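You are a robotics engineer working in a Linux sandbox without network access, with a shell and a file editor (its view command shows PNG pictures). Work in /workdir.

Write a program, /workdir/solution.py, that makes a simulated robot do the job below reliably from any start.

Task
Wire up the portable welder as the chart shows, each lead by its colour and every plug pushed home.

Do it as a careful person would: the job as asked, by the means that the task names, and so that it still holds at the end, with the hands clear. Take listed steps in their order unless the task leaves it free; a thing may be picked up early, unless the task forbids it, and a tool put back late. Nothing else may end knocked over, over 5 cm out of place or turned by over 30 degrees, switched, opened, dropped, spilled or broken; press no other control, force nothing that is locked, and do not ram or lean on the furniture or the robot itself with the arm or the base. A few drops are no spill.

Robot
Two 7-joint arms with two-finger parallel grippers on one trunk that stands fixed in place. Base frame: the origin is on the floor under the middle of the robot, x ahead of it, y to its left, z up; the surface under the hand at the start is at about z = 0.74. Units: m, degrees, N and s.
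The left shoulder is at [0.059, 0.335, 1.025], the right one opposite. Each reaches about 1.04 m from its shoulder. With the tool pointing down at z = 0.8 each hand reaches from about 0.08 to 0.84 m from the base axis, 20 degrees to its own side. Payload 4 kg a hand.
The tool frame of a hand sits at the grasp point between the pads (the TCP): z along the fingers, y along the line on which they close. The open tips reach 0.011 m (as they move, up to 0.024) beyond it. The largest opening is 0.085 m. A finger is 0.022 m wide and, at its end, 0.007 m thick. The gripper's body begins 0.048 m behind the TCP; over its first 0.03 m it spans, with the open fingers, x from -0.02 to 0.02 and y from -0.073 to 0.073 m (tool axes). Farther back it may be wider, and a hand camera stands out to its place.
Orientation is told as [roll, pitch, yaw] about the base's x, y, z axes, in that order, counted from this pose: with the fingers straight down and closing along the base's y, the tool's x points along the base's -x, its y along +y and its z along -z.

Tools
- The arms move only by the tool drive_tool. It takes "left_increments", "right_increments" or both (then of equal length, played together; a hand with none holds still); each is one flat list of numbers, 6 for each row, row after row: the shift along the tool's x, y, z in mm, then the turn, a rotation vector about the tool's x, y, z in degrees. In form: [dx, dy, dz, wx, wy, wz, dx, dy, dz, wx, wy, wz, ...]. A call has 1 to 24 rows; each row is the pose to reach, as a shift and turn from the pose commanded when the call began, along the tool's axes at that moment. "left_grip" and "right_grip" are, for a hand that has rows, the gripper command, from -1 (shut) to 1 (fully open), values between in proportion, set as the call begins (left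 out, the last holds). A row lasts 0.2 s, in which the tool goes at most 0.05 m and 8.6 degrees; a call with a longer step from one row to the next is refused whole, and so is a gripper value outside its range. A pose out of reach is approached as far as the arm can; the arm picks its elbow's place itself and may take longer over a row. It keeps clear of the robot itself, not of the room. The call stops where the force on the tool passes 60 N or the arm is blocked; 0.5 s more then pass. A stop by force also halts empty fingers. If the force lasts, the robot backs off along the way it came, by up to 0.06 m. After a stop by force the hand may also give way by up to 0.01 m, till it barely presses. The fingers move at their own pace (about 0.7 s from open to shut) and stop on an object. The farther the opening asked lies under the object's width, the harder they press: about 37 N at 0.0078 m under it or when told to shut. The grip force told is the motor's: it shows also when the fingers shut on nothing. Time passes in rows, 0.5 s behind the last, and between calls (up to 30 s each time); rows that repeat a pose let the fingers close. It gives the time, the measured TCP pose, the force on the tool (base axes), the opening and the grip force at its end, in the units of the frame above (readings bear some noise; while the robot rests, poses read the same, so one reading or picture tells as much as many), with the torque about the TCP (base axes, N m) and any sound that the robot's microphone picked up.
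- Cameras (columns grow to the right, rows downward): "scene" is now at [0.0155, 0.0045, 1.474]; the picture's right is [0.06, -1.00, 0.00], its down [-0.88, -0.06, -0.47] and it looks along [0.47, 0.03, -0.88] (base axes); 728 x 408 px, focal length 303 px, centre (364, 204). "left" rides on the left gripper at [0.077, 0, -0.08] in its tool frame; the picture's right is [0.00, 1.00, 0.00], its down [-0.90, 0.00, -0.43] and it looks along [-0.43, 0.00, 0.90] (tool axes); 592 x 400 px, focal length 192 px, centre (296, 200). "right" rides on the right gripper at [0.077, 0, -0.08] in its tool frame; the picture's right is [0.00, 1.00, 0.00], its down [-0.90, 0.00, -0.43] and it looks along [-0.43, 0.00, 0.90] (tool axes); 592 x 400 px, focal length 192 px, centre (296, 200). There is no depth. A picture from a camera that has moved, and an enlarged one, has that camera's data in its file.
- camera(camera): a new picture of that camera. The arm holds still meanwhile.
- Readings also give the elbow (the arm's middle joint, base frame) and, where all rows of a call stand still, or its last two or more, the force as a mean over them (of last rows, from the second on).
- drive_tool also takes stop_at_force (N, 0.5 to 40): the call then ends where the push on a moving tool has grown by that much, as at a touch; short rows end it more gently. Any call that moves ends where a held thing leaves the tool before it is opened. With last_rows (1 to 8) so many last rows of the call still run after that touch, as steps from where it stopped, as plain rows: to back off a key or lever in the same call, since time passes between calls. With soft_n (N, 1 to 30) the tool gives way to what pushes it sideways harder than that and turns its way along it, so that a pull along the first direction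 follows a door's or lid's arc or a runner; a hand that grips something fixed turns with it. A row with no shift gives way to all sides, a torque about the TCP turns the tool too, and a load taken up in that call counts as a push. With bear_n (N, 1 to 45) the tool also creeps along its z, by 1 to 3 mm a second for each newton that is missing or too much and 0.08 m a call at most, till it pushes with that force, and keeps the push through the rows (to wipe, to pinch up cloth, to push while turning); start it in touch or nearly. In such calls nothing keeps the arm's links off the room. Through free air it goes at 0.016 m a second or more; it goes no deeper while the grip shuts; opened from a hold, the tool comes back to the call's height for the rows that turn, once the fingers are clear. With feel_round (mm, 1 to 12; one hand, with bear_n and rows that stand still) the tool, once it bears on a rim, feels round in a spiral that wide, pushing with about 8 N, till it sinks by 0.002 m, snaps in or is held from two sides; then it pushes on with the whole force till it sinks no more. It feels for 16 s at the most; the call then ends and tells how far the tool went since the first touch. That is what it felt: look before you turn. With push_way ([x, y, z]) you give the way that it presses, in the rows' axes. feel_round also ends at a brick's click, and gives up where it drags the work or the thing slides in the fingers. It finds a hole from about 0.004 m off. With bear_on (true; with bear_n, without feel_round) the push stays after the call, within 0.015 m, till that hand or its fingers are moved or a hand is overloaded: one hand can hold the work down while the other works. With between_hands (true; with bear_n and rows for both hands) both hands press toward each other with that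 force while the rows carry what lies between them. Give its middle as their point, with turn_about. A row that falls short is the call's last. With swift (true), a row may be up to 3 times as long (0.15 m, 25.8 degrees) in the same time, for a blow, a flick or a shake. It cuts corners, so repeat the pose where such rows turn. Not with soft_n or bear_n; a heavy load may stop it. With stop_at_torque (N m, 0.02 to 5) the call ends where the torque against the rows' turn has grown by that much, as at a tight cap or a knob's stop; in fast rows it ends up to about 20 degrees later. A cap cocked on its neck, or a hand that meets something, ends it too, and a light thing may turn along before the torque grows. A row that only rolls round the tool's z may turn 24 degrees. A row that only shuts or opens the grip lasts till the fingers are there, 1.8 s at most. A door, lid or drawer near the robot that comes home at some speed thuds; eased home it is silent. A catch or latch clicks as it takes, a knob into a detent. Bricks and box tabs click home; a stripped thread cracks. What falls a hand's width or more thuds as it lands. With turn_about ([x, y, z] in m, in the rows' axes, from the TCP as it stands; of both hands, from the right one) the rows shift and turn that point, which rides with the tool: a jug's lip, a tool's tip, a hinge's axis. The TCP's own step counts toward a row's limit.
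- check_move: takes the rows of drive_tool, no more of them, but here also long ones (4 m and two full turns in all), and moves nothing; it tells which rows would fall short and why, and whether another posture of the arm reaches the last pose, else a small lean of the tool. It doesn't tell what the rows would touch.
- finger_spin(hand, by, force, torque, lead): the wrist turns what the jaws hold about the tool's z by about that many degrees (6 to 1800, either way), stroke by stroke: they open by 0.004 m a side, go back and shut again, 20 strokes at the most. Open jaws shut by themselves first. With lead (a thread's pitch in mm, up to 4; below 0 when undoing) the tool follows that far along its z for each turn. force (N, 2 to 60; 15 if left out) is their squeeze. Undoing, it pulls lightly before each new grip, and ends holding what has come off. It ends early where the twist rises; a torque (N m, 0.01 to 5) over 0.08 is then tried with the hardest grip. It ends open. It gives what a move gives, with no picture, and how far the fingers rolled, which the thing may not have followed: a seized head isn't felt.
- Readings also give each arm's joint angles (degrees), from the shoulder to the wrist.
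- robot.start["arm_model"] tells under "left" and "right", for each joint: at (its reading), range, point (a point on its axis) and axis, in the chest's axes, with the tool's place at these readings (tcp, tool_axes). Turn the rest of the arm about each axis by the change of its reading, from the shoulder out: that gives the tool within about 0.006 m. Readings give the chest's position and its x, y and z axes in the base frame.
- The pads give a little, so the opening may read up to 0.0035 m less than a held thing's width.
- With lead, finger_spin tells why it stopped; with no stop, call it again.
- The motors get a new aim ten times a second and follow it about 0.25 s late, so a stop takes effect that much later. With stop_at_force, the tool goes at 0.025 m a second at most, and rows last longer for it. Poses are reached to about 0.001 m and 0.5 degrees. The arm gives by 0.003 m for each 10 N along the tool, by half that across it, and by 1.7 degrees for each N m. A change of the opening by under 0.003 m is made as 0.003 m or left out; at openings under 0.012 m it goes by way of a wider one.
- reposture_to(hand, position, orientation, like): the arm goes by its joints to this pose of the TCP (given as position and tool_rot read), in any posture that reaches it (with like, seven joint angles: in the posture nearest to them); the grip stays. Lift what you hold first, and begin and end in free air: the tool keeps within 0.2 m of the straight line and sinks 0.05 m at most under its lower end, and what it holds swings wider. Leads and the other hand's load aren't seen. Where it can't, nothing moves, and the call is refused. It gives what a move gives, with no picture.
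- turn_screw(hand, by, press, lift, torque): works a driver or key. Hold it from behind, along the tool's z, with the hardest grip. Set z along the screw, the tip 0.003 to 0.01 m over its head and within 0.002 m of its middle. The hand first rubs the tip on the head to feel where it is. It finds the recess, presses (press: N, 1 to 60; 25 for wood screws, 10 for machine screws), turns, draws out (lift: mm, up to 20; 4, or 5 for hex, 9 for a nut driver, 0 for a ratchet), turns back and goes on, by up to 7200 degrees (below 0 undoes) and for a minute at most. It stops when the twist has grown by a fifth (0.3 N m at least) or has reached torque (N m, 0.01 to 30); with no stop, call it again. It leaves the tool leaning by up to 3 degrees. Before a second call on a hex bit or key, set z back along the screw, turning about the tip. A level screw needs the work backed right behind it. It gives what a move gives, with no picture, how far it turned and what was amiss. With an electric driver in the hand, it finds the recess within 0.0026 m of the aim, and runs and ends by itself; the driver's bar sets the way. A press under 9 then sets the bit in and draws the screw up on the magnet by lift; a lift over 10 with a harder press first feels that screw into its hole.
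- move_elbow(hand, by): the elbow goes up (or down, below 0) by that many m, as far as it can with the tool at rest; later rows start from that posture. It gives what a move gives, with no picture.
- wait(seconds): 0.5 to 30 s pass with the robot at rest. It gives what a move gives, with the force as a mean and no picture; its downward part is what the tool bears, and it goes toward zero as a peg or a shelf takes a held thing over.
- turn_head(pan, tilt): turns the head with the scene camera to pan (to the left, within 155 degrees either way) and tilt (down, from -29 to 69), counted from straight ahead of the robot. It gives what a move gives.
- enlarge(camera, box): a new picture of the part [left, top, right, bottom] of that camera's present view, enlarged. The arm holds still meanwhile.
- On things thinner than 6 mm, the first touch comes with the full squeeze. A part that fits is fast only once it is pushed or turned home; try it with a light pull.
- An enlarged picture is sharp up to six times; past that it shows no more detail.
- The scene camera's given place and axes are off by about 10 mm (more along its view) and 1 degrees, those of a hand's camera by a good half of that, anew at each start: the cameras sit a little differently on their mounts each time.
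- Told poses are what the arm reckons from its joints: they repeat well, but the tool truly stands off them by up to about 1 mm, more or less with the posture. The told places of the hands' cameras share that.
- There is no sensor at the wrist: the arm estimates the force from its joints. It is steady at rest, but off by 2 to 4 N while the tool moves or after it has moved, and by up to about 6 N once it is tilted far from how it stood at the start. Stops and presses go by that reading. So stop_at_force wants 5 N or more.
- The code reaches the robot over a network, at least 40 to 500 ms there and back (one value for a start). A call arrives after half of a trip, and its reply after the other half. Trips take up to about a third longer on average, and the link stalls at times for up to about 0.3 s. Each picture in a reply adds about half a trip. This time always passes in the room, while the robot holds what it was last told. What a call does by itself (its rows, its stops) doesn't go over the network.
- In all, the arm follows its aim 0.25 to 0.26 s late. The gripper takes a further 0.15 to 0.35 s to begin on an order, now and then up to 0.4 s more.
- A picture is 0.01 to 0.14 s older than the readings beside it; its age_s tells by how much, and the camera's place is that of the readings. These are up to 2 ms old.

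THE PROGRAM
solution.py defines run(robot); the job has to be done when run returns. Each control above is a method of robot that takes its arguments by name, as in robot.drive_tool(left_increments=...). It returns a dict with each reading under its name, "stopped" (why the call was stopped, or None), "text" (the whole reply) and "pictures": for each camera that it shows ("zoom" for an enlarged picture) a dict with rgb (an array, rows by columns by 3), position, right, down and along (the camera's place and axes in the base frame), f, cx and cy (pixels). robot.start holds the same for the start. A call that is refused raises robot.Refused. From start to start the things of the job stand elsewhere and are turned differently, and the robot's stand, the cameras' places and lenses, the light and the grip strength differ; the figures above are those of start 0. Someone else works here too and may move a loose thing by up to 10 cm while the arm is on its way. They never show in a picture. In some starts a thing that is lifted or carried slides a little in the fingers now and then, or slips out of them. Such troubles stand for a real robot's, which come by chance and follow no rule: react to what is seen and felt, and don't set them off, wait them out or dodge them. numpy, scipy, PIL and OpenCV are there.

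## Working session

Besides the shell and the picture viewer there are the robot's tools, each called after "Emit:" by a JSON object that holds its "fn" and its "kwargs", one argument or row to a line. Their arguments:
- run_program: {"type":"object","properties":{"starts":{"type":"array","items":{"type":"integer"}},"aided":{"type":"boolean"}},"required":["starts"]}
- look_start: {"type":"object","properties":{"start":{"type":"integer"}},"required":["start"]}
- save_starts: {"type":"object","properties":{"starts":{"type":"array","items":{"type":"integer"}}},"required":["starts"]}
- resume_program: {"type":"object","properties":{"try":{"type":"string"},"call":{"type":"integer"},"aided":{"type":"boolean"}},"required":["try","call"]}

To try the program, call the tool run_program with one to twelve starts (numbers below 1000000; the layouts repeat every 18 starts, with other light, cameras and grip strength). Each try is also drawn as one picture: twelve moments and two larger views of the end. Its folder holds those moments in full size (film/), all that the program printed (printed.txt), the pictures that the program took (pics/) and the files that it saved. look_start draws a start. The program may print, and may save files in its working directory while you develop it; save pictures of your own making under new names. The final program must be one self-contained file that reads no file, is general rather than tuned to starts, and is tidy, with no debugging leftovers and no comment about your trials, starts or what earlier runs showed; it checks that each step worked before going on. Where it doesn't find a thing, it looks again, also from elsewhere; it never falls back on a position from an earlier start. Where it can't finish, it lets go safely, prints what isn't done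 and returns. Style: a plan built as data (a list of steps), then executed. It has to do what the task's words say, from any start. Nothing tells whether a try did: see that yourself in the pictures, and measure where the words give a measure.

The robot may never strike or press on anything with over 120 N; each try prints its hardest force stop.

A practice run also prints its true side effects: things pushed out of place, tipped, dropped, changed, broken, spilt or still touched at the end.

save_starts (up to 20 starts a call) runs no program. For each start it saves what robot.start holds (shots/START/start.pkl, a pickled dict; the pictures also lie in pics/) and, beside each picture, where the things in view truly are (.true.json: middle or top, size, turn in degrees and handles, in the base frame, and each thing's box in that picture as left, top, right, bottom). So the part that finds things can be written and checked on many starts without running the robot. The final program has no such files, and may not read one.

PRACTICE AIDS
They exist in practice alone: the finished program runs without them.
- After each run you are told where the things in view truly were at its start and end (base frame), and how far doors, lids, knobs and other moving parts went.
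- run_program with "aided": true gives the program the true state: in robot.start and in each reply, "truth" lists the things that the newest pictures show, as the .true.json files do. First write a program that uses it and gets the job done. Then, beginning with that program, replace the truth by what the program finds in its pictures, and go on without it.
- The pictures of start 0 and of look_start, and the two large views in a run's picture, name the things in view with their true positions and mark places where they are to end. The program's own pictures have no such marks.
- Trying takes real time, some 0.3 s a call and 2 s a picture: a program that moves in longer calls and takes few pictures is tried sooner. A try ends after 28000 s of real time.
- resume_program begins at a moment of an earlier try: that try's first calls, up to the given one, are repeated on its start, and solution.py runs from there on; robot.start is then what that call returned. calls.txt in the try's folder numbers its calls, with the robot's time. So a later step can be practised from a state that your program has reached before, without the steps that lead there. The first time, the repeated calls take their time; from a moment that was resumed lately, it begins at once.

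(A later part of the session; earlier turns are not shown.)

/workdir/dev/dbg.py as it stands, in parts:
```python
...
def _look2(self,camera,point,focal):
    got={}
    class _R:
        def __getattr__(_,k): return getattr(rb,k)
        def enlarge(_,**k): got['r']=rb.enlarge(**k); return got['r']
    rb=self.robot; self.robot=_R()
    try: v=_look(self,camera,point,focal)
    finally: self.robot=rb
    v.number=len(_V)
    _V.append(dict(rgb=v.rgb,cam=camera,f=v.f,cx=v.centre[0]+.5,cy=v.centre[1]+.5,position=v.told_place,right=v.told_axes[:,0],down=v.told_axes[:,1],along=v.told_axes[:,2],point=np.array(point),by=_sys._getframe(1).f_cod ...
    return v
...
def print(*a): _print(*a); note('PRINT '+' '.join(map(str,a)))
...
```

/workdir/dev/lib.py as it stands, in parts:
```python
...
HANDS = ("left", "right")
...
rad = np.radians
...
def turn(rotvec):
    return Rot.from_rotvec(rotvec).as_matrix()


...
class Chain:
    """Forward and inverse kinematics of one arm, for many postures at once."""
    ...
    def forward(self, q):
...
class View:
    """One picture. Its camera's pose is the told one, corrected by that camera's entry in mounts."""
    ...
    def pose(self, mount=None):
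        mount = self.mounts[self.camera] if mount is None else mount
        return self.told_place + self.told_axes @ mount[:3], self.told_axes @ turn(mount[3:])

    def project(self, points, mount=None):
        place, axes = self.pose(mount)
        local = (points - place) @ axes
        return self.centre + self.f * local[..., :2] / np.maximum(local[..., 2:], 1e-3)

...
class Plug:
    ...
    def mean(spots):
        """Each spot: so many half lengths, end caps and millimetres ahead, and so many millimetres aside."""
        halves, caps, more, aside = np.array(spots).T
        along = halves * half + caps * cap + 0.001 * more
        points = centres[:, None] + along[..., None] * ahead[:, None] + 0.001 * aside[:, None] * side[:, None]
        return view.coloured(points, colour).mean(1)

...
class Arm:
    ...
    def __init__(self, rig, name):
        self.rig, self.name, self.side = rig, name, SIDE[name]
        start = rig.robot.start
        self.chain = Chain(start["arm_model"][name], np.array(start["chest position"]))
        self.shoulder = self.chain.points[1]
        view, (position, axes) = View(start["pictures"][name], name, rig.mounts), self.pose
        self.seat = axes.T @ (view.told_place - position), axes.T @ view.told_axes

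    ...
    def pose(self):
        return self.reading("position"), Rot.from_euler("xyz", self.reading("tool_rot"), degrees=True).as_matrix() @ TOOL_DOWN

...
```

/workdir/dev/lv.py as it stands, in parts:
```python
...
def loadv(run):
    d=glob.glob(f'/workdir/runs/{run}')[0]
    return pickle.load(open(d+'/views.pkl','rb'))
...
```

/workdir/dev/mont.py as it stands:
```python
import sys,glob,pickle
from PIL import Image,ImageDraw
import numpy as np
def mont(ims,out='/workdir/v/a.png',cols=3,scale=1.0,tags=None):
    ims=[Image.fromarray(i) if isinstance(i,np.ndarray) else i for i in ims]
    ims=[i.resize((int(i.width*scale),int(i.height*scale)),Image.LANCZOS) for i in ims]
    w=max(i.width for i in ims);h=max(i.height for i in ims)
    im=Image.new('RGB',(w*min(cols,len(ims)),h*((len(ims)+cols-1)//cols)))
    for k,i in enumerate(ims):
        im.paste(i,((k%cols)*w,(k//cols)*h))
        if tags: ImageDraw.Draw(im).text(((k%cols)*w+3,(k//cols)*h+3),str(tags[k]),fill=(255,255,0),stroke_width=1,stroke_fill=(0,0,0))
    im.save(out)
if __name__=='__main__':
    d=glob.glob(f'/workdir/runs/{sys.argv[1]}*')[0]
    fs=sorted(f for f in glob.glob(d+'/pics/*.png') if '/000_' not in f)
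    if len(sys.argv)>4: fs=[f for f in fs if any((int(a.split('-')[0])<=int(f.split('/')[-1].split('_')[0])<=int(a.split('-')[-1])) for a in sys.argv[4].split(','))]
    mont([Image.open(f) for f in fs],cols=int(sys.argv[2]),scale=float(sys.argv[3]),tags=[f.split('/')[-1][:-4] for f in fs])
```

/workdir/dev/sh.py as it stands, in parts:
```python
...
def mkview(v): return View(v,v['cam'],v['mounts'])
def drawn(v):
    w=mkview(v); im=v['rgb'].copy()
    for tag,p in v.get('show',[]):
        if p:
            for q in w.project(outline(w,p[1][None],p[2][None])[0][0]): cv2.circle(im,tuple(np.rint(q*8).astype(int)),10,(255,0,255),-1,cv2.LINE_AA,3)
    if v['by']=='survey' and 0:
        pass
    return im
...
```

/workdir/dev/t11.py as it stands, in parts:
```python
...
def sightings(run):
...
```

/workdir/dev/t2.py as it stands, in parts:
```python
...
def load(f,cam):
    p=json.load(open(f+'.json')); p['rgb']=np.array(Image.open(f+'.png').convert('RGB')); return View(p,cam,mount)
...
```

```bash
cd /workdir/dev; cat t11.py; echo ------; cat t9.py; echo -----; cat lv.py; cat sh.py; ls ../runs; cat ../runs/010_start13/log.txt | head -80
```

```text
from sh import *
import os
def sightings(run):
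    f=f'/tmp/sight_{run}.pkl'
    V=loadv(run)
    if os.path.exists(f): return V,pickle.load(open(f,'rb'))
    last=[v for v in V if v['by']=='survey'][0]; S=np.array(list(last['bench']['sockets'].values())); out=[]
    for n,v in enumerate(V):
        if v['by'] in('measure_bench','<listcomp>','carry') or n<14:
            w=View(v,v['cam'],last['mounts'])
            for i,p in enumerate(S):
                if w.inside(w.project(p)):
                    c=find_sockets(w,p,0.012,0.012,1)
                    if c and np.linalg.norm(c[0]-p)<0.012: out.append((n,i,w.project(c[0])))
    pickle.dump((S,out),open(f,'wb')); return V,(S,out)
def ba(V,S,obs,free,use):
    cams=['scene','left','right']; Z={c:np.zeros(6) for c in cams}; W={n:View(V[n],V[n]['cam'],Z) for n in {o[0] for o in obs}}
    def pred(x,n,i):
        m=x[:30].reshape(3,10)[cams.index(V[n]['cam'])]; w=W[n]; P,R=w.pose(m[:6]); l=(x[30:].reshape(-1,3)[i]-P)@R; u=l[:2]/l[2]
        u=u*(1+m[6]*free[0]+free[1]*m[7]*(u@u))+free[2]*m[8:10]
        return w.centre+w.f*u,l[2]/w.f
    def res(x,o):
        r=[]
        for n,i,px in o: p,s=pred(x,n,i); r.append((p-px)*s*1000)
        return np.array(r)
    o=[k for k in obs if use(k[0])]
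    f=least_squares(lambda x:np.r_[res(x,o).ravel(),x[:30]/np.tile([.03]*3+[.04]*3+[.1,.2,.05,.05],3),(x[30:]-S.ravel())/.1],np.r_[np.zeros(30),S.ravel()],loss='soft_l1',f_scale=.5,x_scale=.001)
    r=res(f.x,obs); cal=np.array([k[0]<14 for k in obs]); 
    print(free,'rms cal',np.sqrt((r[cal]**2).sum(1).mean()).round(2),'lookout',np.sqrt((r[~cal]**2).sum(1).mean()).round(2),'z',f.x[32].round(4))
    print((f.x[10:30].reshape(2,10)*1000).round(1))
    return f.x,r
np.set_printoptions(suppress=True,linewidth=150)
if __name__=='__main__':
    V,(S,obs)=sightings(sys.argv[1])
    for free in((0,0,0),(1,0,0),(1,1,0)): x,r=ba(V,S,obs,free,lambda n:n<14)
    x,r=ba(V,S,obs,(0,0,0),lambda n:True)
    for n in sorted({o[0] for o in obs}): print(n,V[n]['cam'][0],r[[o[0]==n for o in obs]].mean(0).round(1),end='; ')
    x,r=ba(V,S,obs,(1,1,0),lambda n:True)
------
from sh import *
V=loadv(sys.argv[1])
def pose_of(v):
    seat=v['seat'][v['cam']]; w=mkview(v); axes=w.told_axes@seat[1].T; return w.told_place-axes@seat[0],axes
E=[]
for n,v in enumerate(V):
    if v['by']=='reach_plug' and E: print('  ',np.round(np.mean(E,0),1),len(E)); E=[]
    if v['by'] not in('look_in_hand','reach_plug') or not v['truth']: continue
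    c,ce,w=v['show'][0][1]; mid=ce+w*(0.01 if c in('red','green') else 0); P=pose_of(v)
    T=v['truth']; T=T['things'] if isinstance(T,dict) else T
    T=[x for x in T if x['name']==c+' plug']
    if not T: continue
    x=min(T,key=lambda x:np.linalg.norm(mid-x['centre']))
    tilt=np.degrees(np.arccos(abs(w[2]))); e=np.r_[1000*(mid-x['centre'])@P[1],tilt-min(x['tilt'],180-x['tilt'])]
    if v['by']=='reach_plug': print(n,v['cam'],c,'close',(1000*(mid-x['centre'])).round(1),end='')
    else: E.append(e)
print('  ',np.round(np.mean(E,0),1),len(E))
-----
import pickle,sys,json,glob
import numpy as np
sys.path.insert(0,'/workdir/dev')
from mont import mont
def loadv(run):
    d=glob.glob(f'/workdir/runs/{run}')[0]
    return pickle.load(open(d+'/views.pkl','rb'))
import cv2
def overlay(view,plug,outline,half=0.035,size=280):
    c=view.project(plug.centre); h=half/view.pixel_size(plug.centre); k=size/2/h
    A=np.array([[k,0,size/2-k*c[0]],[0,k,size/2-k*c[1]]]); im=cv2.warpAffine(view.rgb,A,(size,size),flags=cv2.INTER_CUBIC)
    for p in view.project(outline(view,plug)[0]): cv2.circle(im,tuple(np.rint((k*p+A[:,2])*8).astype(int)),6,(255,0,255),-1,cv2.LINE_AA,3)
    return im
# usage: sh.py RUN numbers(a-b,c) cols scale  -> views with overlays
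from lv import *
exec(open('/workdir/dev/lib.py').read())
def mkview(v): return View(v,v['cam'],v['mounts'])
def drawn(v):
    w=mkview(v); im=v['rgb'].copy()
    for tag,p in v.get('show',[]):
        if p:
            for q in w.project(outline(w,p[1][None],p[2][None])[0][0]): cv2.circle(im,tuple(np.rint(q*8).astype(int)),10,(255,0,255),-1,cv2.LINE_AA,3)
    if v['by']=='survey' and 0:
        pass
    return im
if __name__=='__main__':
    V=loadv(sys.argv[1]); ns=[n for a in sys.argv[2].split(',') for n in range(int(a.split('-')[0]),int(a.split('-')[-1])+1) if n<len(V)]
    mont([drawn(V[n]) for n in ns],cols=int(sys.argv[3]),scale=float(sys.argv[4]),tags=[f"{n} {V[n]['by']}" for n in ns])
002_start1
003_start0
004_start0
005_start0
006_start0
007_start0
008_start0
008_start13
008_start15
008_start17
008_start7
008_start9
009_start9
010_start13
78 bench table=0.742 miss=0.573 sockets=[0.516 0.084 0.504 -0.041 0.476 0.290 0.521 0.171 0.511 -0.137 0.486 -0.247]
78 chart chart={'red': (3, 'stylus'), 'yellow': (1, 'battery'), 'green': (2, 'earth'), 'blue': (0, 'lens')}
78 plugs blue p0=[0.452 -0.130 0.749 0.316 0.949 -0.013] p1=[0.414 -0.118 0.749 0.306 0.952 -0.004]
102 route arm=left socket=('welder', 0) style=(78, 0, 0.022) cost=1.1 q=[67 38 32 53 -19.3 94 66] ok=True good=True
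105 close #17 moved=[0.999 -0.450 -1.3] way=[0.314 0.949 -0.008] shares=[1.0 1.0 0.837 0.816] ahead=1.0 reverse=0.467
111 grip style=(78, 0, 0.022) width=13.9 force=28.0
111 expect at=[-5.3 0.127 21.9] slant=78
113 held #18 at=[-8.7 0.893 26.1] by=[-3.4 0.893 4.2] slant=83 wy=-0.002 support=1.2
123 carried heading=32 turns=0 extra=0.000 q=[67 67 -9.0 85 -101 -97 25.0] F=[-3.5 3.2 4.2]
123 socket #19 off=[0.608 -1.3 0.000]
123 held #20 at=[-8.6 0.742 26.2] by=[0.088 -0.151 0.038] slant=83 wy=-0.002 support=1.2
129 held #21 at=[-8.7 0.683 26.3] by=[-0.135 -0.059 0.130] slant=84 wy=0.001 support=1.1
134 push heard= gap=-1.2 F=[-3.3 2.1 21.6] stopped=None
136 held #22 at=[-8.7 0.706 26.4] by=[0.053 0.023 0.114] slant=81 wy=-0.003 support=1.1
138 held #23 at=[-8.8 0.733 26.6] by=[-0.134 0.026 0.143] slant=81 wy=-0.003 support=1.1
143 push heard= gap=-1.6 F=[-1.0 0.200 21.0] stopped=None
146 held #24 at=[-8.5 0.689 26.5] by=[0.297 -0.044 -0.079] slant=78 wy=-0.003 support=1.1
160 PRINT connect lens: the blue plug does not go home 
176 plugs blue p0=[0.444 -0.067 0.752 -0.139 0.974 -0.177] p1=[0.464 -0.059 0.749 0.367 0.930 -0.002]
185 route arm=left socket=('welder', 0) style=(70, 30, 0.022) cost=5.2 q=[40 35 -21.6 57 12.3 90 15.7] ok=True good=True
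188 close #28 moved=[1.1 -0.995 -2.1] way=[-0.151 0.983 -0.103] shares=[0.796 0.755 0.694 0.694] ahead=0.633 reverse=0.067
191 PRINT connect lens: the fingers have no room round the blue plug 
198 plugs red p0=[0.389 0.080 0.749 -0.318 -0.948 -0.029] p1=[0.426 0.067 0.749 -0.327 -0.945 -0.006]
210 route arm=right socket=('welder', 3) style=(78, 0, 0.022) cost=0.799 q=[71 36 41 59 -22.5 92 35] ok=True good=True
213 close #32 moved=[-1.3 1.9 1.2] way=[-0.341 -0.938 -0.068] shares=[1.0 0.612 0.776 0.612] ahead=1.0 reverse=0.467
219 grip style=(78, 0, 0.022) width=13.9 force=27.5
219 expect at=[-5.2 -0.208 17.7] slant=78
221 held #33 at=[-8.3 -0.923 22.0] by=[-3.1 -0.923 4.3] slant=85 wy=-0.005 support=1.3
231 carried heading=-5.6 turns=0 extra=0.000 q=[86 61 7.6 114 -89 -79 5.1] F=[2.2 -0.600 3.7]
231 socket #34 off=[-5.7 3.1 0.000]
231 held #35 at=[-8.7 -0.990 22.7] by=[-0.419 -0.068 0.695] slant=87 wy=0.001 support=1.2
236 held #36 at=[-9.2 -0.943 23.4] by=[-0.497 0.047 0.713] slant=88 wy=-0.002 support=1.3
242 push heard= gap=15.2 F=[0.900 -1.2 -0.700] stopped=stopped in row 19 (right hand): the force on the tool changed by as much as was asked; the commanded pose now lies on the row's line, as far along as the tool got
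244 held #37 at=[-9.2 -0.906 24.2] by=[0.012 0.037 0.827] slant=85 wy=-0.000 support=1.3
246 held #38 at=[-8.8 -0.929 23.9] by=[0.393 -0.024 -0.354] slant=86 wy=0.000 support=1.2
249 held #39 at=[-8.8 -0.908 23.8] by=[0.047 0.021 -0.026] slant=86 wy=-0.000 support=1.3
254 push heard= gap=15.5 F=[2.4 -1.8 2.8] stopped=stopped in row 19 (right hand): the force on the tool changed by as much as was asked; the commanded pose now lies on the row's line, as far along as the tool got
257 held #40 at=[-8.7 -0.847 23.9] by=[0.080 0.062 0.094] slant=82 wy=-0.000 support=1.3
274 PRINT connect stylus: the red plug does not go home 
294 plugs red p0=[0.423 0.050 0.749 0.026 -1.000 -0.005] p1=[0.391 0.071 0.749 -0.460 -0.888 -0.003]
306 route arm=right socket=('welder', 3) style=(78, 0, 0.03) cost=1.3 q=[65 34 35 60 -18.8 91 56] ok=True good=True
308 close #44 moved=[-1.6 0.630 0.303] way=[0.013 -0.998 -0.069] shares=[1.0 0.837 0.755 0.612] ahead=1.0 reverse=0.467
315 grip style=(78, 0, 0.022) width=13.9 force=27.8
315 expect at=[-5.5 -0.579 19.3] slant=78
317 held #45 at=[-9.5 -0.893 24.8] by=[-4.0 -0.893 5.5] slant=89 wy=-0.002 support=1.2
326 carried heading=-29.6 turns=0 extra=0.000 q=[78 70 3.3 80 -107 -95 31] F=[2.4 -1.2 3.0]
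326 socket #46 off=[1.3 2.8 0.000]
326 held #47 at=[-9.3 -0.926 24.8] by=[0.182 -0.033 0.004] slant=89 wy=0.000 support=1.2
332 held #48 at=[-9.3 -0.933 24.7] by=[-0.006 -0.007 -0.128] slant=88 wy=-0.001 support=1.3
337 push heard= gap=21.9 F=[1.5 -0.500 -0.700] stopped=stopped in row 16 (right hand): the force on the tool changed by as much as was asked; the commanded pose now lies on the row's line, as far along as the tool got
339 held #49 at=[-8.9 -0.940 24.6] by=[0.378 -0.007 -0.075] slant=89 wy=0.001 support=1.2
341 held #50 at=[-8.9 -0.923 24.4] by=[0.086 0.017 -0.236] slant=88 wy=0.001 support=1.3
346 push heard= gap=22.3 F=[1.1 -0.200 2.3] stopped=stopped in row 15 (right hand): the force on the tool changed by as much as was asked; the commanded pose now lies on the row's line, as far along as the tool got
348 held #51 at=[-8.3 -0.921 24.0] by=[0.597 0.001 -0.394] slant=90 wy=0.001 support=1.3
365 PRINT connect stylus: the red plug does not go home 
381 plugs yellow p0=[0.293 0.061 0.749 0.335 -0.942 -0.015] p1=[0.331 0.074 0.749 0.335 -0.942 -0.022]
393 route arm=right socket=('welder', 1) style=(78, 0, 0.022) cost=0.480 q=[67 26.3 15.5 70 -6.8 85 57] ok=True good=True
396 close #55 moved=[-2.0 0.229 0.214] way=[0.331 -0.940 -0.078] shares=[1.0 0.673 0.673 0.816] ahead=1.0 reverse=0.467
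402 grip style=(78, 0, 0.022) width=13.7 force=27.8
402 expect at=[-5.5 -0.561 19.4] slant=78
404 held #56 at=[-7.5 -0.972 22.9] by=[-2.1 -0.972 3.5] slant=86 wy=0.001 support=1.3
413 carried heading=-17.6 turns=0 extra=0.000 q=[74 72 -11.3 78 -90 -98 29.6] F=[2.1 -1.7 3.8]
413 socket #57 off=[-6.1 5.6 0.000]
413 held #58 at=[-8.9 -0.857 25.3] by=[-1.3 0.115 2.4] slant=90 wy=-0.002 support=1.3
419 held #59 at=[-9.0 -0.914 25.5] by=[-0.102 -0.057 0.195] slant=90 wy=-0.002 support=1.3
424 push heard= gap=1.6 F=[-6.3 -5.7 21.0] stopped=None
426 held #60 at=[-8.8 -0.884 25.4] by=[0.214 0.030 -0.120] slant=91 wy=-0.000 support=1.2
429 held #61 at=[-8.6 -0.856 25.1] by=[0.137 0.028 -0.259] slant=90 wy=-0.001 support=1.2
434 push heard= gap=2.1 F=[-0.200 -0.700 3.0] stopped=stopped in row 16 (right hand): the force on the tool changed by as much as was asked; the commanded pose now lies on the row's line, as far along as the tool got
436 held #62 at=[-8.7 -0.897 25.1] by=[-0.014 -0.041 -0.003] slant=90 wy=-0.001 support=1.2
453 PRINT connect battery: the yellow plug does not go home 
468 plugs yellow p0=[0.268 0.083 0.750 -0.970 -0.243 0.029] p1=[0.328 0.071 0.751 0.359 -0.926 -0.120]
480 route arm=right socket=('welder', 1) style=(78, 0, 0.03) cost=0.101 q=[66 25.0 14.9 72 -6.3 84 59] ok=True good=True
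483 close #66 moved=[-2.3 0.152 0.365] way=[0.363 -0.919 -0.155] shares=[1.0 0.429 0.531 0.735] ahead=1.0 reverse=0.467
490 grip style=(78, 0, 0.03) width=13.9 force=28.4
490 expect at=[-5.4 0.558 17.4] slant=78
492 held #67 at=[-7.0 -0.933 20.0] by=[-1.6 -0.933 2.6] slant=82 wy=0.003 support=1.3
501 carried heading=-17.6 turns=0 extra=0.000 q=[72 69 -14.1 78 -91 -96 32] F=[2.8 -0.400 4.5]
501 socket #68 off=[0.357 -0.308 0.000]
501 held #69 at=[-8.5 -0.923 22.0] by=[-1.5 0.010 2.0] slant=84 wy=-0.001 support=1.3
```

```bash
cd /workdir/dev; cat > t12.py <<'E'
from t11 import *
V,(S,obs)=sightings('010_start13')
T=V[0]['truth']; T=T['things'] if isinstance(T,dict) else T
for x in T: print({k:v for k,v in x.items() if k!='box'})
print(S)
for n in sorted({o[0] for o in obs}):
    v=V[n]; print(n,v['cam'],v['by'],round(v['f']),round(v['cx']),round(v['cy']),v['rgb'].shape,np.round(v['position'],3),np.round(v['along'],2),[o[1] for o in obs if o[0]==n])
E
python3 t12.py
```

```text
{'name': 'yellow lead', 'centre': [0.271, 0.183, 0.742], 'corners': [[0.23, 0.261, 0.738], [0.286, 0.082, 0.747], [0.323, 0.095, 0.747], [0.254, 0.27, 0.742]], 'top_z': 0.747}
{'name': 'yellow plug', 'centre': [0.293, 0.061, 0.747], 'size': [0.014, 0.014, 0.048], 'yaw': 19.0, 'tilt': 90, 'foot_top_z': [0.739, 0.755]}
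{'name': 'yellow plug', 'centre': [0.331, 0.075, 0.747], 'size': [0.014, 0.014, 0.048], 'yaw': 19.0, 'tilt': 90, 'foot_top_z': [0.739, 0.755]}
{'name': 'blue lead', 'centre': [0.396, -0.241, 0.743], 'corners': [[0.357, -0.319, 0.742], [0.386, -0.329, 0.742], [0.446, -0.152, 0.747], [0.408, -0.139, 0.747]], 'top_z': 0.747}
{'name': 'blue plug', 'centre': [0.414, -0.118, 0.747], 'size': [0.014, 0.014, 0.048], 'yaw': 169.0, 'tilt': 90, 'foot_top_z': [0.74, 0.754]}
{'name': 'blue plug', 'centre': [0.452, -0.131, 0.747], 'size': [0.014, 0.014, 0.048], 'yaw': -154.0, 'tilt': 90, 'foot_top_z': [0.74, 0.754]}
{'name': 'red lead', 'centre': [0.424, 0.194, 0.743], 'corners': [[0.412, 0.283, 0.742], [0.397, 0.101, 0.747], [0.434, 0.087, 0.747], [0.44, 0.282, 0.742]], 'top_z': 0.747}
{'name': 'red plug', 'centre': [0.386, 0.07, 0.747], 'size': [0.014, 0.014, 0.068], 'yaw': 165.0, 'tilt': 90, 'foot_top_z': [0.74, 0.754]}
{'name': 'red plug', 'centre': [0.424, 0.057, 0.747], 'size': [0.014, 0.014, 0.068], 'yaw': -23.0, 'tilt': 90, 'foot_top_z': [0.74, 0.754]}
{'name': 'green lead', 'centre': [0.279, -0.152, 0.742], 'corners': [[0.229, -0.222, 0.739], [0.261, -0.236, 0.742], [0.338, -0.067, 0.747], [0.301, -0.051, 0.747]], 'top_z': 0.747}
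{'name': 'green plug', 'centre': [0.314, -0.022, 0.747], 'size': [0.014, 0.014, 0.068], 'yaw': 157.0, 'tilt': 90, 'foot_top_z': [0.739, 0.755]}
{'name': 'green plug', 'centre': [0.351, -0.038, 0.747], 'size': [0.014, 0.014, 0.068], 'yaw': 157.0, 'tilt': 90, 'foot_top_z': [0.739, 0.755]}
{'name': 'pink mailer left inner wall', 'centre': [0.41, -0.498, 0.741], 'handles': [[0.41, -0.477, 0.741]], 'moves': 'turns', 'axis': [1.0, 0.0, 0.0], 'pivot': [0.41, -0.527, 0.741], 'now': 0.0, 'shut_open': [90.0, 0.0]}
{'name': 'purple cloth', 'centre': [0.459, 0.519, 0.753], 'corners': [[0.333, 0.609, 0.746], [0.332, 0.423, 0.748], [0.603, 0.45, 0.746], [0.596, 0.606, 0.746]], 'top_z': 0.776, 'own_corners': [[0.333, 0.609, 0.746], [0.332, 0.423, 0.748], [0.603, 0.45, 0.746], [0.596, 0.606, 0.746]], 'lies_open': 0.64}
{'name': 'pink mailer left wall top', 'centre': [0.41, -0.53, 0.741], 'moves': 'turns', 'axis': [1.0, 0.0, 0.0], 'pivot': [0.41, -0.534, 0.741], 'now': 0.0, 'shut_open': [90.0, 0.0]}
{'name': 'pink mailer left front ear', 'centre': [0.329, -0.571, 0.741], 'handles': [[0.332, -0.553, 0.741]], 'moves': 'turns', 'axis': [1.0, 0.0, 0.0], 'pivot': [0.326, -0.595, 0.741], 'now': -0.0, 'shut_open': [90.0, 0.0]}
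[[ 0.51610775  0.08432982  0.81439192]
 [ 0.51205705  0.04254733  0.81435559]
 [ 0.50800045  0.00080793  0.81433308]
 [ 0.50392378 -0.04084516  0.81427258]
 [ 0.47637784  0.29027207  0.79194518]
 [ 0.52127937  0.17071959  0.77054626]
 [ 0.51079189 -0.13720696  0.78250961]
 [ 0.48598181 -0.24666161  0.78256287]]
0 scene find_welder 900 365 230 (408, 728, 3) [ 0.022 -0.     1.48 ] [ 0.54 -0.   -0.84] [0, 1, 2, 3, 4, 5, 6, 7]
1 scene measure_bench 900 516 241 (408, 728, 3) [ 0.022 -0.     1.48 ] [ 0.54 -0.   -0.84] [0, 1, 2, 3, 4, 5, 6]
2 scene measure_bench 900 198 241 (408, 728, 3) [ 0.022 -0.     1.48 ] [ 0.54 -0.   -0.84] [0, 1, 2, 3, 5, 6, 7]
3 left measure_bench 450 178 50 (400, 592, 3) [0.361 0.588 1.146] [ 0.   -0.57 -0.82] [0, 1, 2, 3, 4, 5, 6, 7]
4 left measure_bench 260 266 241 (400, 592, 3) [0.484 0.069 1.065] [ 0.   -0.43 -0.9 ] [0, 1, 2, 3, 6, 7]
5 left measure_bench 260 297 271 (400, 592, 3) [ 0.502 -0.008  1.054] [-0.43  0.   -0.9 ] [0, 1, 2, 3, 5, 6, 7]
6 left measure_bench 260 327 241 (400, 592, 3) [ 0.498 -0.084  1.052] [-0.07  0.43 -0.9 ] [0, 1, 2, 3, 4, 5, 6]
7 left measure_bench 260 344 247 (400, 592, 3) [ 0.382 -0.008  1.035] [ 0.31 -0.11 -0.94] [0, 1, 2, 3, 5, 6, 7]
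8 right measure_bench 448 418 61 (400, 592, 3) [ 0.36  -0.59   1.145] [ 0.    0.58 -0.81] [0, 1, 2, 3, 4, 6, 7]
9 right measure_bench 260 326 238 (400, 592, 3) [ 0.485 -0.086  1.062] [-0.    0.43 -0.9 ] [0, 1, 2, 3, 4, 5, 6]
10 right measure_bench 260 296 271 (400, 592, 3) [ 0.501 -0.008  1.053] [-0.43  0.   -0.9 ] [0, 1, 2, 3, 5, 6, 7]
11 right measure_bench 260 265 242 (400, 592, 3) [0.498 0.067 1.053] [-0.08 -0.42 -0.9 ] [0, 1, 2, 3, 6, 7]
12 right measure_bench 260 251 245 (400, 592, 3) [ 0.381 -0.008  1.033] [ 0.32  0.11 -0.94] [0, 1, 2, 3, 4, 5, 6, 7]
19 left carry 900 564 14 (400, 592, 3) [ 0.42  -0.052  0.961] [ 0.71  0.45 -0.54] [0, 5]
34 right carry 900 33 -37 (400, 592, 3) [0.356 0.038 0.976] [ 0.86 -0.08 -0.5 ] [3]
46 right carry 891 40 -51 (400, 592, 3) [0.389 0.097 0.972] [ 0.77 -0.44 -0.46] [3, 6]
57 right carry 900 19 28 (400, 592, 3) [0.381 0.15  0.954] [ 0.83 -0.26 -0.49] [1, 2]
68 right carry 900 19 47 (400, 592, 3) [0.386 0.152 0.961] [ 0.79 -0.24 -0.56] [1, 2]
80 left carry 900 559 -42 (400, 592, 3) [ 0.416 -0.135  0.981] [ 0.7   0.45 -0.55] [0, 1, 2]
89 left carry 900 33 -66 (400, 592, 3) [ 0.355 -0.139  0.948] [ 0.82 -0.25 -0.51] [7]
101 left carry 900 28 -94 (400, 592, 3) [ 0.353 -0.139  0.943] [ 0.85 -0.25 -0.47] [7]
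```

```bash
cd /workdir/dev; ls ../shots/13 ../shots/13/pics; python3 - <<'E'
import json,glob
for f in glob.glob('/workdir/shots/13/pics/*scene*.true.json'):
    T=json.load(open(f)); T=T['things'] if isinstance(T,dict) else T
    for x in T:
        if 'lead' in x['name'] or 'plug' in x['name'] or 'mailer' in x['name']: continue
        print({k:v for k,v in x.items() if k!='box'})
E
cat > t13.py <<'E'
from t11 import *
def ba2(V,S,obs,mode,use):
    cams=['scene','left','right']; Z={c:np.zeros(6) for c in cams}; W={n:View(V[n],V[n]['cam'],Z) for n in {o[0] for o in obs}}
    K=16
    def pred(x,n,i):
        m=x[:3*K].reshape(3,K)[cams.index(V[n]['cam'])]*mode; w=W[n]; P,R=w.pose(m[:6]); P=P+m[6:9]; R=turn(m[9:12])@R
        l=(x[3*K:].reshape(-1,3)[i]-P)@R; u=l[:2]/l[2]
        u=u*(1+m[12]+m[13]*(u@u))+m[14:16]
        return w.centre+w.f*u,l[2]/w.f
    def res(x,o):
        r=[]
        for n,i,px in o: p,s=pred(x,n,i); r.append((p-px)*s*1000)
        return np.array(r)
    o=[k for k in obs if use(k[0])]
    f=least_squares(lambda x:np.r_[res(x,o).ravel(),x[:3*K]/np.tile([.03]*3+[.04]*3+[.03]*3+[.04]*3+[.1,.2,.05,.05],3),(x[3*K:]-S.ravel())/.1],np.r_[np.zeros(3*K),S.ravel()],loss='soft_l1',f_scale=.5,x_scale=.001)
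    r=res(f.x,obs); cal=np.array([k[0]<14 for k in obs]); 
    print(mode,'rms cal',np.sqrt((r[cal]**2).sum(1).mean()).round(2),'lookout',np.sqrt((r[~cal]**2).sum(1).mean()).round(2),'z',f.x[3*K+2].round(4))
    print((f.x[:3*K].reshape(3,K)*1000).round(1))
    return f.x,r
if __name__=='__main__':
  V,(S,obs)=sightings(sys.argv[1])
  for mode in ([0]*6+[1]*6+[0]*4,[1]*12+[0]*4,[1]*16):
    x,r=ba2(V,S,obs,np.array(mode),lambda n:True)
    for n in sorted({o[0] for o in obs}): print(n,V[n]['cam'][0],r[[o[0]==n for o in obs]].mean(0).round(1),end='; ')
    print()
E
python3 t13.py 010_start13
```

```text
../shots/13:
pics
start.pkl

../shots/13/pics:
000_left.json
000_left.png
000_left.true.json
000_right.json
000_right.png
000_right.true.json
000_scene.json
000_scene.png
000_scene.true.json
{'name': 'battery pack', 'centre': [0.507, 0.286, 0.765], 'size': [0.072, 0.11, 0.05], 'yaw': -97.0, 'tilt': 0, 'foot_top_z': [0.74, 0.79]}
{'name': 'lens stand', 'centre': [0.552, 0.17, 0.795], 'size': [0.072, 0.112, 0.109], 'yaw': -90.0, 'tilt': 0, 'foot_top_z': [0.74, 0.849]}
{'name': 'earth block', 'centre': [0.516, -0.244, 0.76], 'size': [0.072, 0.11, 0.04], 'yaw': -83.0, 'tilt': 0, 'foot_top_z': [0.74, 0.78]}
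{'name': 'stylus stand', 'centre': [0.541, -0.141, 0.797], 'size': [0.072, 0.11, 0.114], 'yaw': -96.0, 'tilt': 0, 'foot_top_z': [0.74, 0.854]}
[0 0 0 0 0 0 1 1 1 1 1 1 0 0 0 0] rms cal 4.36 lookout 3.84 z 0.8202
[[  0.    0.    0.    0.    0.    0.   14.9  12.6 -18.1  28.7  -0.1 -10.8   0.    0.   -0.    0. ]
 [  0.   -0.   -0.    0.    0.    0.  -12.7  -4.9  -0.1  18.4 -67.3 -18.2  -0.   -0.    0.    0. ]
 [  0.   -0.    0.    0.   -0.    0.   -1.4  -3.2   9.7  11.5   0.4  -6.   -0.    0.    0.   -0. ]]
0 s [0. 0.]; 1 s [-0. -0.]; 2 s [0.1 0. ]; 3 l [-0.6  0.1]; 4 l [-5.1 -3.7]; 5 l [ 1.1 -2.6]; 6 l [ 4.7 -7.3]; 7 l [ 0.2 -2. ]; 8 r [0.2 0.1]; 9 r [-7.1 -0.5]; 10 r [-3.8 -5.7]; 11 r [0.1 1.3]; 12 r [-1.6  1.9]; 19 l [-2.  -2.7]; 34 r [0.2 3. ]; 46 r [1.1 2.3]; 57 r [ 1.6 -0.2]; 68 r [ 1.5 -0.9]; 80 l [-3.6 -1.5]; 89 l [-7.   0.9]; 101 l [-6.4 -2.6]; 
[1 1 1 1 1 1 1 1 1 1 1 1 0 0 0 0] rms cal 0.79 lookout 1.24 z 0.8152
[[ -9.6   2.7   5.7   2.4  -3.9   0.6   0.6   9.6  -6.4   3.6  -2.4   1.6  -0.   -0.    0.    0. ]
 [ -1.5  -4.7  -3.7   8.    0.6  -1.4  -2.1  -3.    2.1  -3.9   1.1  -1.4  -0.    0.   -0.   -0. ]
 [ -1.2   0.2 -10.7  -7.9  -5.7 -24.5   2.2  -2.2   3.4  -5.6   9.2  -4.5   0.   -0.    0.    0. ]]
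0 s [0. 0.]; 1 s [-0.  0.]; 2 s [ 0. -0.]; 3 l [-0.1 -0. ]; 4 l [ 0.2 -0.1]; 5 l [ 0.1 -0. ]; 6 l [-0.2  0.1]; 7 l [0.2 0.1]; 8 r [ 0.1 -0. ]; 9 r [-0.6  0.5]; 10 r [ 0.3 -0.3]; 11 r [ 0.2 -0.2]; 12 r [-1.1  1.7]; 19 l [-0.1  0.1]; 34 r [-0.2 -0.5]; 46 r [ 0.7 -0.4]; 57 r [ 1.  -0.5]; 68 r [ 1.  -0.5]; 80 l [-0.3  0. ]; 89 l [-0.4 -0.1]; 101 l [ 0.4 -3.8]; 
[1 1 1 1 1 1 1 1 1 1 1 1 1 1 1 1] rms cal 0.69 lookout 1.21 z 0.8141
[[ -8.1   3.1   1.2   0.3  -1.4   0.   -1.9   8.1  -2.7   1.2  -0.3   0.8  14.2  48.5   8.5   6.1]
 [ -1.5  -4.6  -3.2   9.5  -0.1  -0.7  -0.3  -2.3   1.   -6.3   1.   -1.    0.8   1.3  -0.7  -0.9]
 [ -1.3  -2.7 -12.9  -2.6  -3.8 -23.1   1.7  -1.9   1.7  -6.5   0.1  -5.6  14.5  -0.5   1.9 -17.1]]
0 s [0. 0.]; 1 s [-0.  0.]; 2 s [ 0. -0.]; 3 l [-0. -0.]; 4 l [ 0.  -0.1]; 5 l [ 0.1 -0.1]; 6 l [-0.2  0.2]; 7 l [ 0.3 -0. ]; 8 r [ 0.1 -0.1]; 9 r [-0.4  0.3]; 10 r [ 0.1 -0.2]; 11 r [ 0.4 -0.2]; 12 r [-1.1  1.3]; 19 l [0.  0.3]; 34 r [-0.2 -0.2]; 46 r [ 0.7 -0.6]; 57 r [ 0.8 -0.4]; 68 r [ 0.8 -0.5]; 80 l [-0.3 -0. ]; 89 l [-0.7 -0. ]; 101 l [ 0.1 -3.7]; 
```

```bash
cd /workdir/dev; cat > t14.py <<'E'
from t13 import *
V,(S,obs)=sightings(sys.argv[1])
x,r=ba2(V,S,obs,np.array([1]*6+[0]*10),lambda n:V[n]['cam']!='right' and n!=101)
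P=x[48:].reshape(-1,3); print(P.round(4))
for n in sorted({o[0] for o in obs}): 
    if V[n]['cam']!='right': print(n,V[n]['cam'][0],r[[o[0]==n for o in obs]].mean(0).round(1),end='; ')
print()
Z={c:np.zeros(6) for c in ['scene','left','right']}
for n in sorted({o[0] for o in obs}):
    o=[k for k in obs if k[0]==n]
    if len(o)<5 or V[n]['cam']=='scene': continue
    w=View(V[n],V[n]['cam'],Z)
    def res(m): return np.concatenate([(w.project(P[i],m)-px) for _,i,px in o])
    f=least_squares(res,np.zeros(6),x_scale=.001,loss='soft_l1')
    print(n,V[n]['cam'],(f.x*1000).round(1),np.abs(f.fun).max().round(2), V[n]['state'][V[n]['cam']+'_joint angles'])
E
python3 t14.py 010_start13
```

```text
[1 1 1 1 1 1 0 0 0 0 0 0 0 0 0 0] rms cal 5.73 lookout 2.01 z 0.8135
[[-15.7   1.8  11.8   1.3 -17.1   3.1   0.   -0.   -0.   -0.    0.    0.    0.   -0.    0.   -0. ]
 [ -1.5  -5.5  -4.    4.6   0.2   0.7   0.    0.    0.    0.    0.    0.    0.   -0.   -0.    0. ]
 [ -0.   -0.   -0.   -0.   -0.   -0.    0.   -0.   -0.    0.    0.   -0.    0.   -0.   -0.    0. ]]
[[ 0.5174  0.0846  0.8135]
 [ 0.5134  0.0428  0.8134]
 [ 0.5093  0.001   0.8133]
 [ 0.5053 -0.0408  0.8131]
 [ 0.4774  0.2905  0.7912]
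 [ 0.5226  0.1711  0.7697]
 [ 0.5122 -0.1372  0.7815]
 [ 0.4874 -0.2463  0.7815]]
0 s [0. 0.]; 1 s [-0.  0.]; 2 s [ 0. -0.]; 3 l [-0.1  0.1]; 4 l [ 0.  -0.2]; 5 l [-0.3  0.1]; 6 l [-0.1 -0. ]; 7 l [0.4 0. ]; 19 l [ 0.1 -0.1]; 80 l [0.3 0. ]; 89 l [-0.4  0.1]; 101 l [ 0.4 -3.6]; 
3 left [-1.3 -5.2 -4.5  5.2 -0.2  1.1] 0.23 [-34.9, 8.7, 2.2, 91.5, -8.1, 85.7, -51.9]
4 left [-1.4 -5.  -4.4  6.6 -0.1 -0.7] 0.05 [29.0, 35.5, -17.5, 69.8, 10.2, 76.1, -136.0]
5 left [-1.5 -5.3 -4.6  4.  -0.5  0. ] 0.17 [18.9, 34.7, -40.9, 80.9, 22.9, 72.8, -61.4]
6 left [-2.4 -5.8 -3.8  3.6  2.9  1.2] 0.24 [11.4, 46.7, -58.3, 70.2, 38.5, 82.7, 14.9]
7 left [-1.4 -5.  -4.5  6.3  1.3 -0.3] 0.08 [43.8, 22.6, -27.8, 131.6, 100.1, 42.0, -136.0]
8 right [ -8.2   0.   -8.7  -8.3   4.5 -11.4] 0.17 [-37.1, 8.9, 0.0, 91.5, -8.2, 85.7, -51.6]
9 right [ -6.1  -1.5 -11.9 -16.6  -0.  -12.8] 0.42 [26.8, 34.9, -18.4, 71.7, 10.6, 75.3, -135.2]
10 right [ -2.9  -2.4 -13.5 -11.9  -4.5 -15. ] 0.23 [16.3, 33.6, -42.0, 83.3, 23.1, 71.8, -60.5]
11 right [  0.5   0.  -12.8  -8.1  -6.  -16.4] 0.06 [8.9, 46.1, -59.6, 72.2, 38.6, 82.4, 15.2]
12 right [ -2.6  -1.8 -11.3 -13.2  -4.1 -15.3] 0.24 [40.8, 22.2, -30.1, 134.1, 102.8, 42.7, -138.2]
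```

```bash
cd /workdir/dev; python3 sh.py 010_start13 19,20,21,34,35,36,57,58,59 3 0.8
```

```text
(no output)
```

View /workdir/v/a.png

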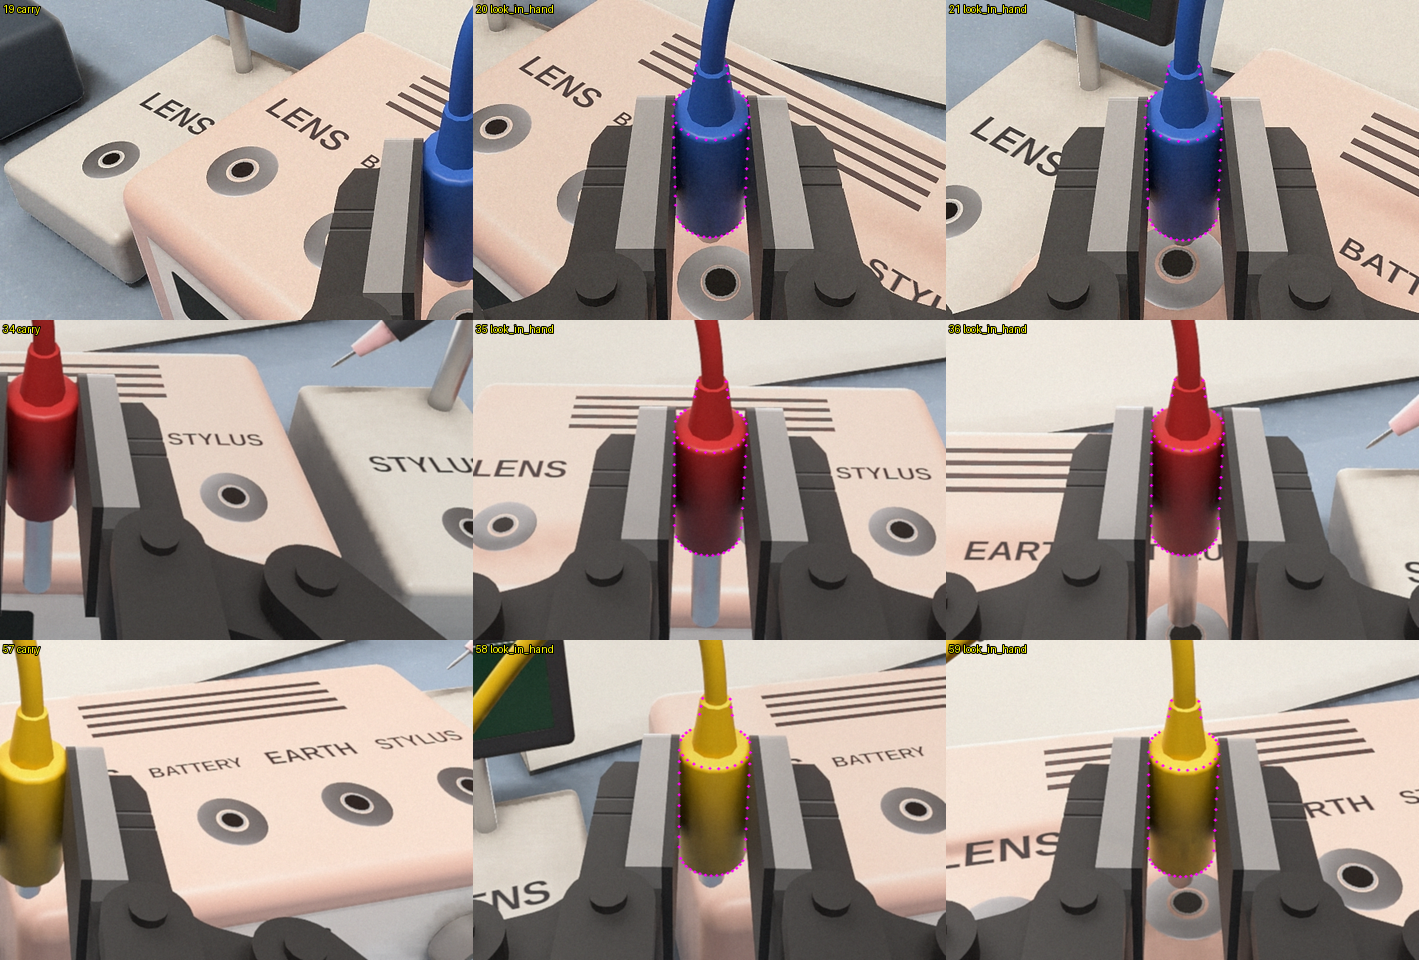

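```bash
cd /workdir/dev; cat > t15.py <<'E'
from sh import *
V=loadv('010_start13')
ims=[]
for n in (20,35,58,36):
    v=V[n]; w=mkview(v); c=w.project(v['show'][0][1][1]).astype(int)
    im=drawn(v) if 0 else v['rgb']
    ims.append(cv2.resize(im[max(c[1]-150,0):c[1]+200,c[0]-70:c[0]+70],None,fx=2.8,fy=2.8,interpolation=cv2.INTER_CUBIC))
mont(ims,cols=4,scale=1)
E
python3 t15.py
```

```text
(no output)
```

View /workdir/v/a.png

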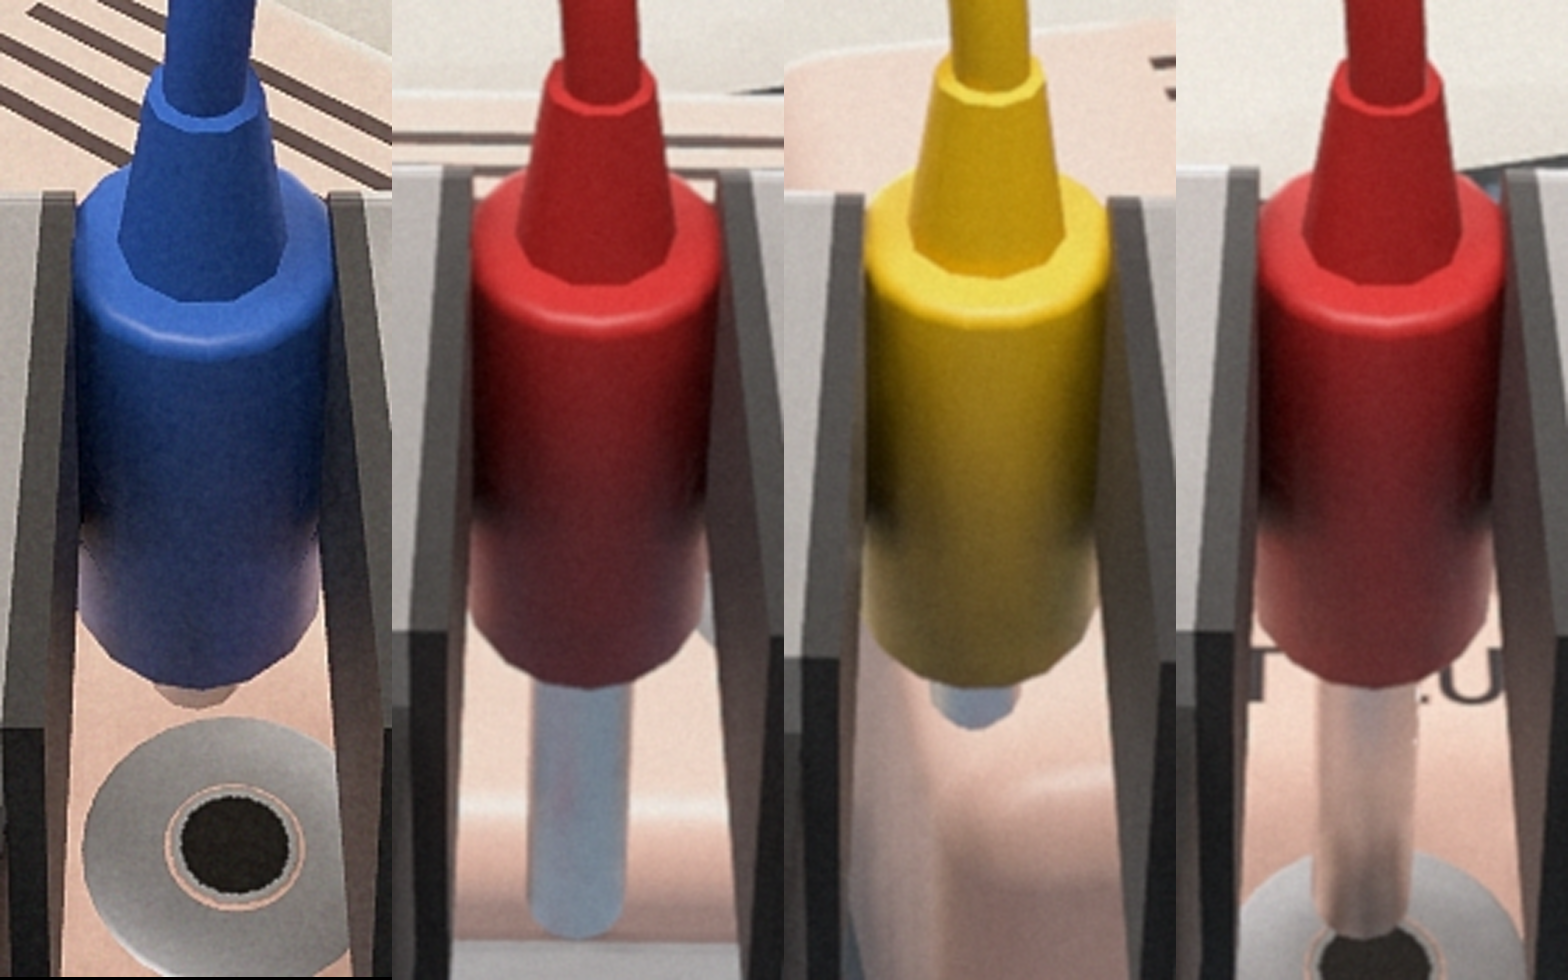

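```bash
cd /workdir/dev; cat > t16.py <<'E'
from t11 import *
import pickle
def ba3(V,S,obs,mode,use,chain=None):
    cams=['scene','left','right']; Z={c:np.zeros(6) for c in cams}; W={n:View(V[n],V[n]['cam'],Z) for n in {o[0] for o in obs}}
    K=16; J={}
    for n in W:
        c=V[n]['cam']
        if c!='scene':
            _,_,p,a=chain[c].forward(rad(V[n]['state'][c+'_joint angles'])[None]); J[n]=(p[0],a[0])
    def pred(x,n,i):
        m=x[:3*K].reshape(3,K)[cams.index(V[n]['cam'])]*mode; w=W[n]; P,R=w.pose(m[:6])
        if n in J:
            p,a=J[n]; P=P+m[6:9]+m[9:]@np.cross(a,P-p); R=turn(m[9:]@a)@R
        l=(x[3*K:].reshape(-1,3)[i]-P)@R; u=l[:,:2]/l[:,2:]
        return w.centre+w.f*u,l[:,2:]/w.f
    def res(x,o):
        r=[]
        for n in sorted({k[0] for k in o}):
            oo=[k for k in o if k[0]==n]; p,s=pred(x,n,[k[1] for k in oo]); r.append((p-np.array([k[2] for k in oo]))*s*1000)
        return np.concatenate(r)
    o=[k for k in obs if use(k[0])]
    f=least_squares(lambda x:np.r_[res(x,o).ravel()/.3,x[:3*K]/np.tile([.01]*3+[.015]*3+[.002]*3+[.002]*7,3),(x[3*K:]-S.ravel())/.1],np.r_[np.zeros(3*K),S.ravel()],loss='soft_l1',x_scale=.001)
    r=res(f.x,obs); cal=np.array([use(k[0]) for k in obs]); 
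    print('rms cal',np.sqrt((r[cal]**2).sum(1).mean()).round(2),'z',f.x[3*K+2].round(4),'look',[np.linalg.norm(r[[o[0]==n for o in obs]].mean(0)).round(1).item() for n in sorted({o[0] for o in obs}) if not use(n)])
    print((f.x[K:3*K].reshape(2,K)*1000)[:,mode>0].round(1))
    return f.x,r
for run,st in (('010_start13',13),('009_start9',9)):
  V,(S,obs)=sightings(run); s=pickle.load(open(f'/workdir/shots/{st}/start.pkl','rb'))
  ch={c:Chain(s['arm_model'][c],np.array(s['chest position'])) for c in HANDS}
  for mode in ([1]*6+[0]*10,[1]*9+[0]*7,[1]*6+[0]*3+[1]*7):
    x,r=ba3(V,S,obs,np.array(mode),lambda n:n<14,ch)
  x,r=ba3(V,S,obs,np.array(mode),lambda n:n!=101,ch)
E
python3 t16.py
```

```text
rms cal 1.01 z 0.8142 look [0.5, 4.1, 4.4, 4.9, 4.8, 0.5, 0.4, 3.8]
[[ -1.2  -5.1  -3.6   4.2  -0.5   2.5]
 [ -3.5   1.3 -12.4  -4.4  -1.8 -14.2]]
rms cal 0.49 z 0.8146 look [0.5, 5.1, 6.0, 6.2, 6.1, 0.4, 0.5, 3.9]
[[ -1.9  -5.6  -3.9   4.4   1.4   1.6  -1.3  -0.5   1. ]
 [ -3.7   2.5 -12.7  -3.9   0.6 -14.    1.2   0.1  -0.6]]
rms cal 0.22 z 0.8138 look [2.0, 1.2, 1.6, 1.3, 1.4, 1.6, 1.2, 4.5]
[[ -2.   -4.4  -5.1   6.7   2.1  -0.4  -0.7   1.3  -0.2   0.2   0.9   1.2  -0. ]
 [ -3.7  -0.9 -10.5 -11.1   1.3 -15.3  -1.8  -2.9  -1.2  -0.6   0.8  -3.6   0.2]]
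rms cal 0.24 z 0.8128 look [3.8]
[[ -2.   -5.1  -4.1   5.8   2.    0.2  -0.6   1.3  -1.4   0.3   0.8   0.2  -0. ]
 [ -3.8  -0.7 -10.  -10.2   1.3 -13.8  -2.1  -2.8  -0.6   1.    1.3  -3.9   0.2]]
rms cal 0.72 z 0.8123 look [1.4, 0.3, 0.9, 1.0]
[[  4.2   1.3   7.9   6.9  -2.8  -2.2]
 [ -2.3   6.1  -8.1 -15.3  -1.2   3.2]]
rms cal 0.33 z 0.8118 look [0.7, 0.1, 0.8, 0.8]
[[  5.    2.    9.    7.6  -4.5  -0.2   0.9   0.4   0.1]
 [ -1.8   5.7  -8.6 -15.4  -2.9   3.   -0.8  -0.5  -0.5]]
rms cal 0.18 z 0.8125 look [0.2, 0.3, 1.2, 1.0]
[[  4.    1.8   8.6   5.9  -1.3   1.1  -0.3  -0.9   2.   -0.5   1.1   0.4   0. ]
 [ -1.7   6.1  -8.9 -14.6  -3.5   2.1   0.3  -0.2  -0.2   0.3  -0.1   0.2  -0. ]]
rms cal 0.19 z 0.8122 look []
[[  4.1   1.8   8.6   6.   -1.6   0.7  -0.6  -0.6   2.2  -0.6   1.2   0.3   0. ]
 [ -1.5   5.8  -8.7 -15.3  -3.8   1.7   1.1  -0.9   0.6   0.7   0.   -0.5  -0.1]]
```

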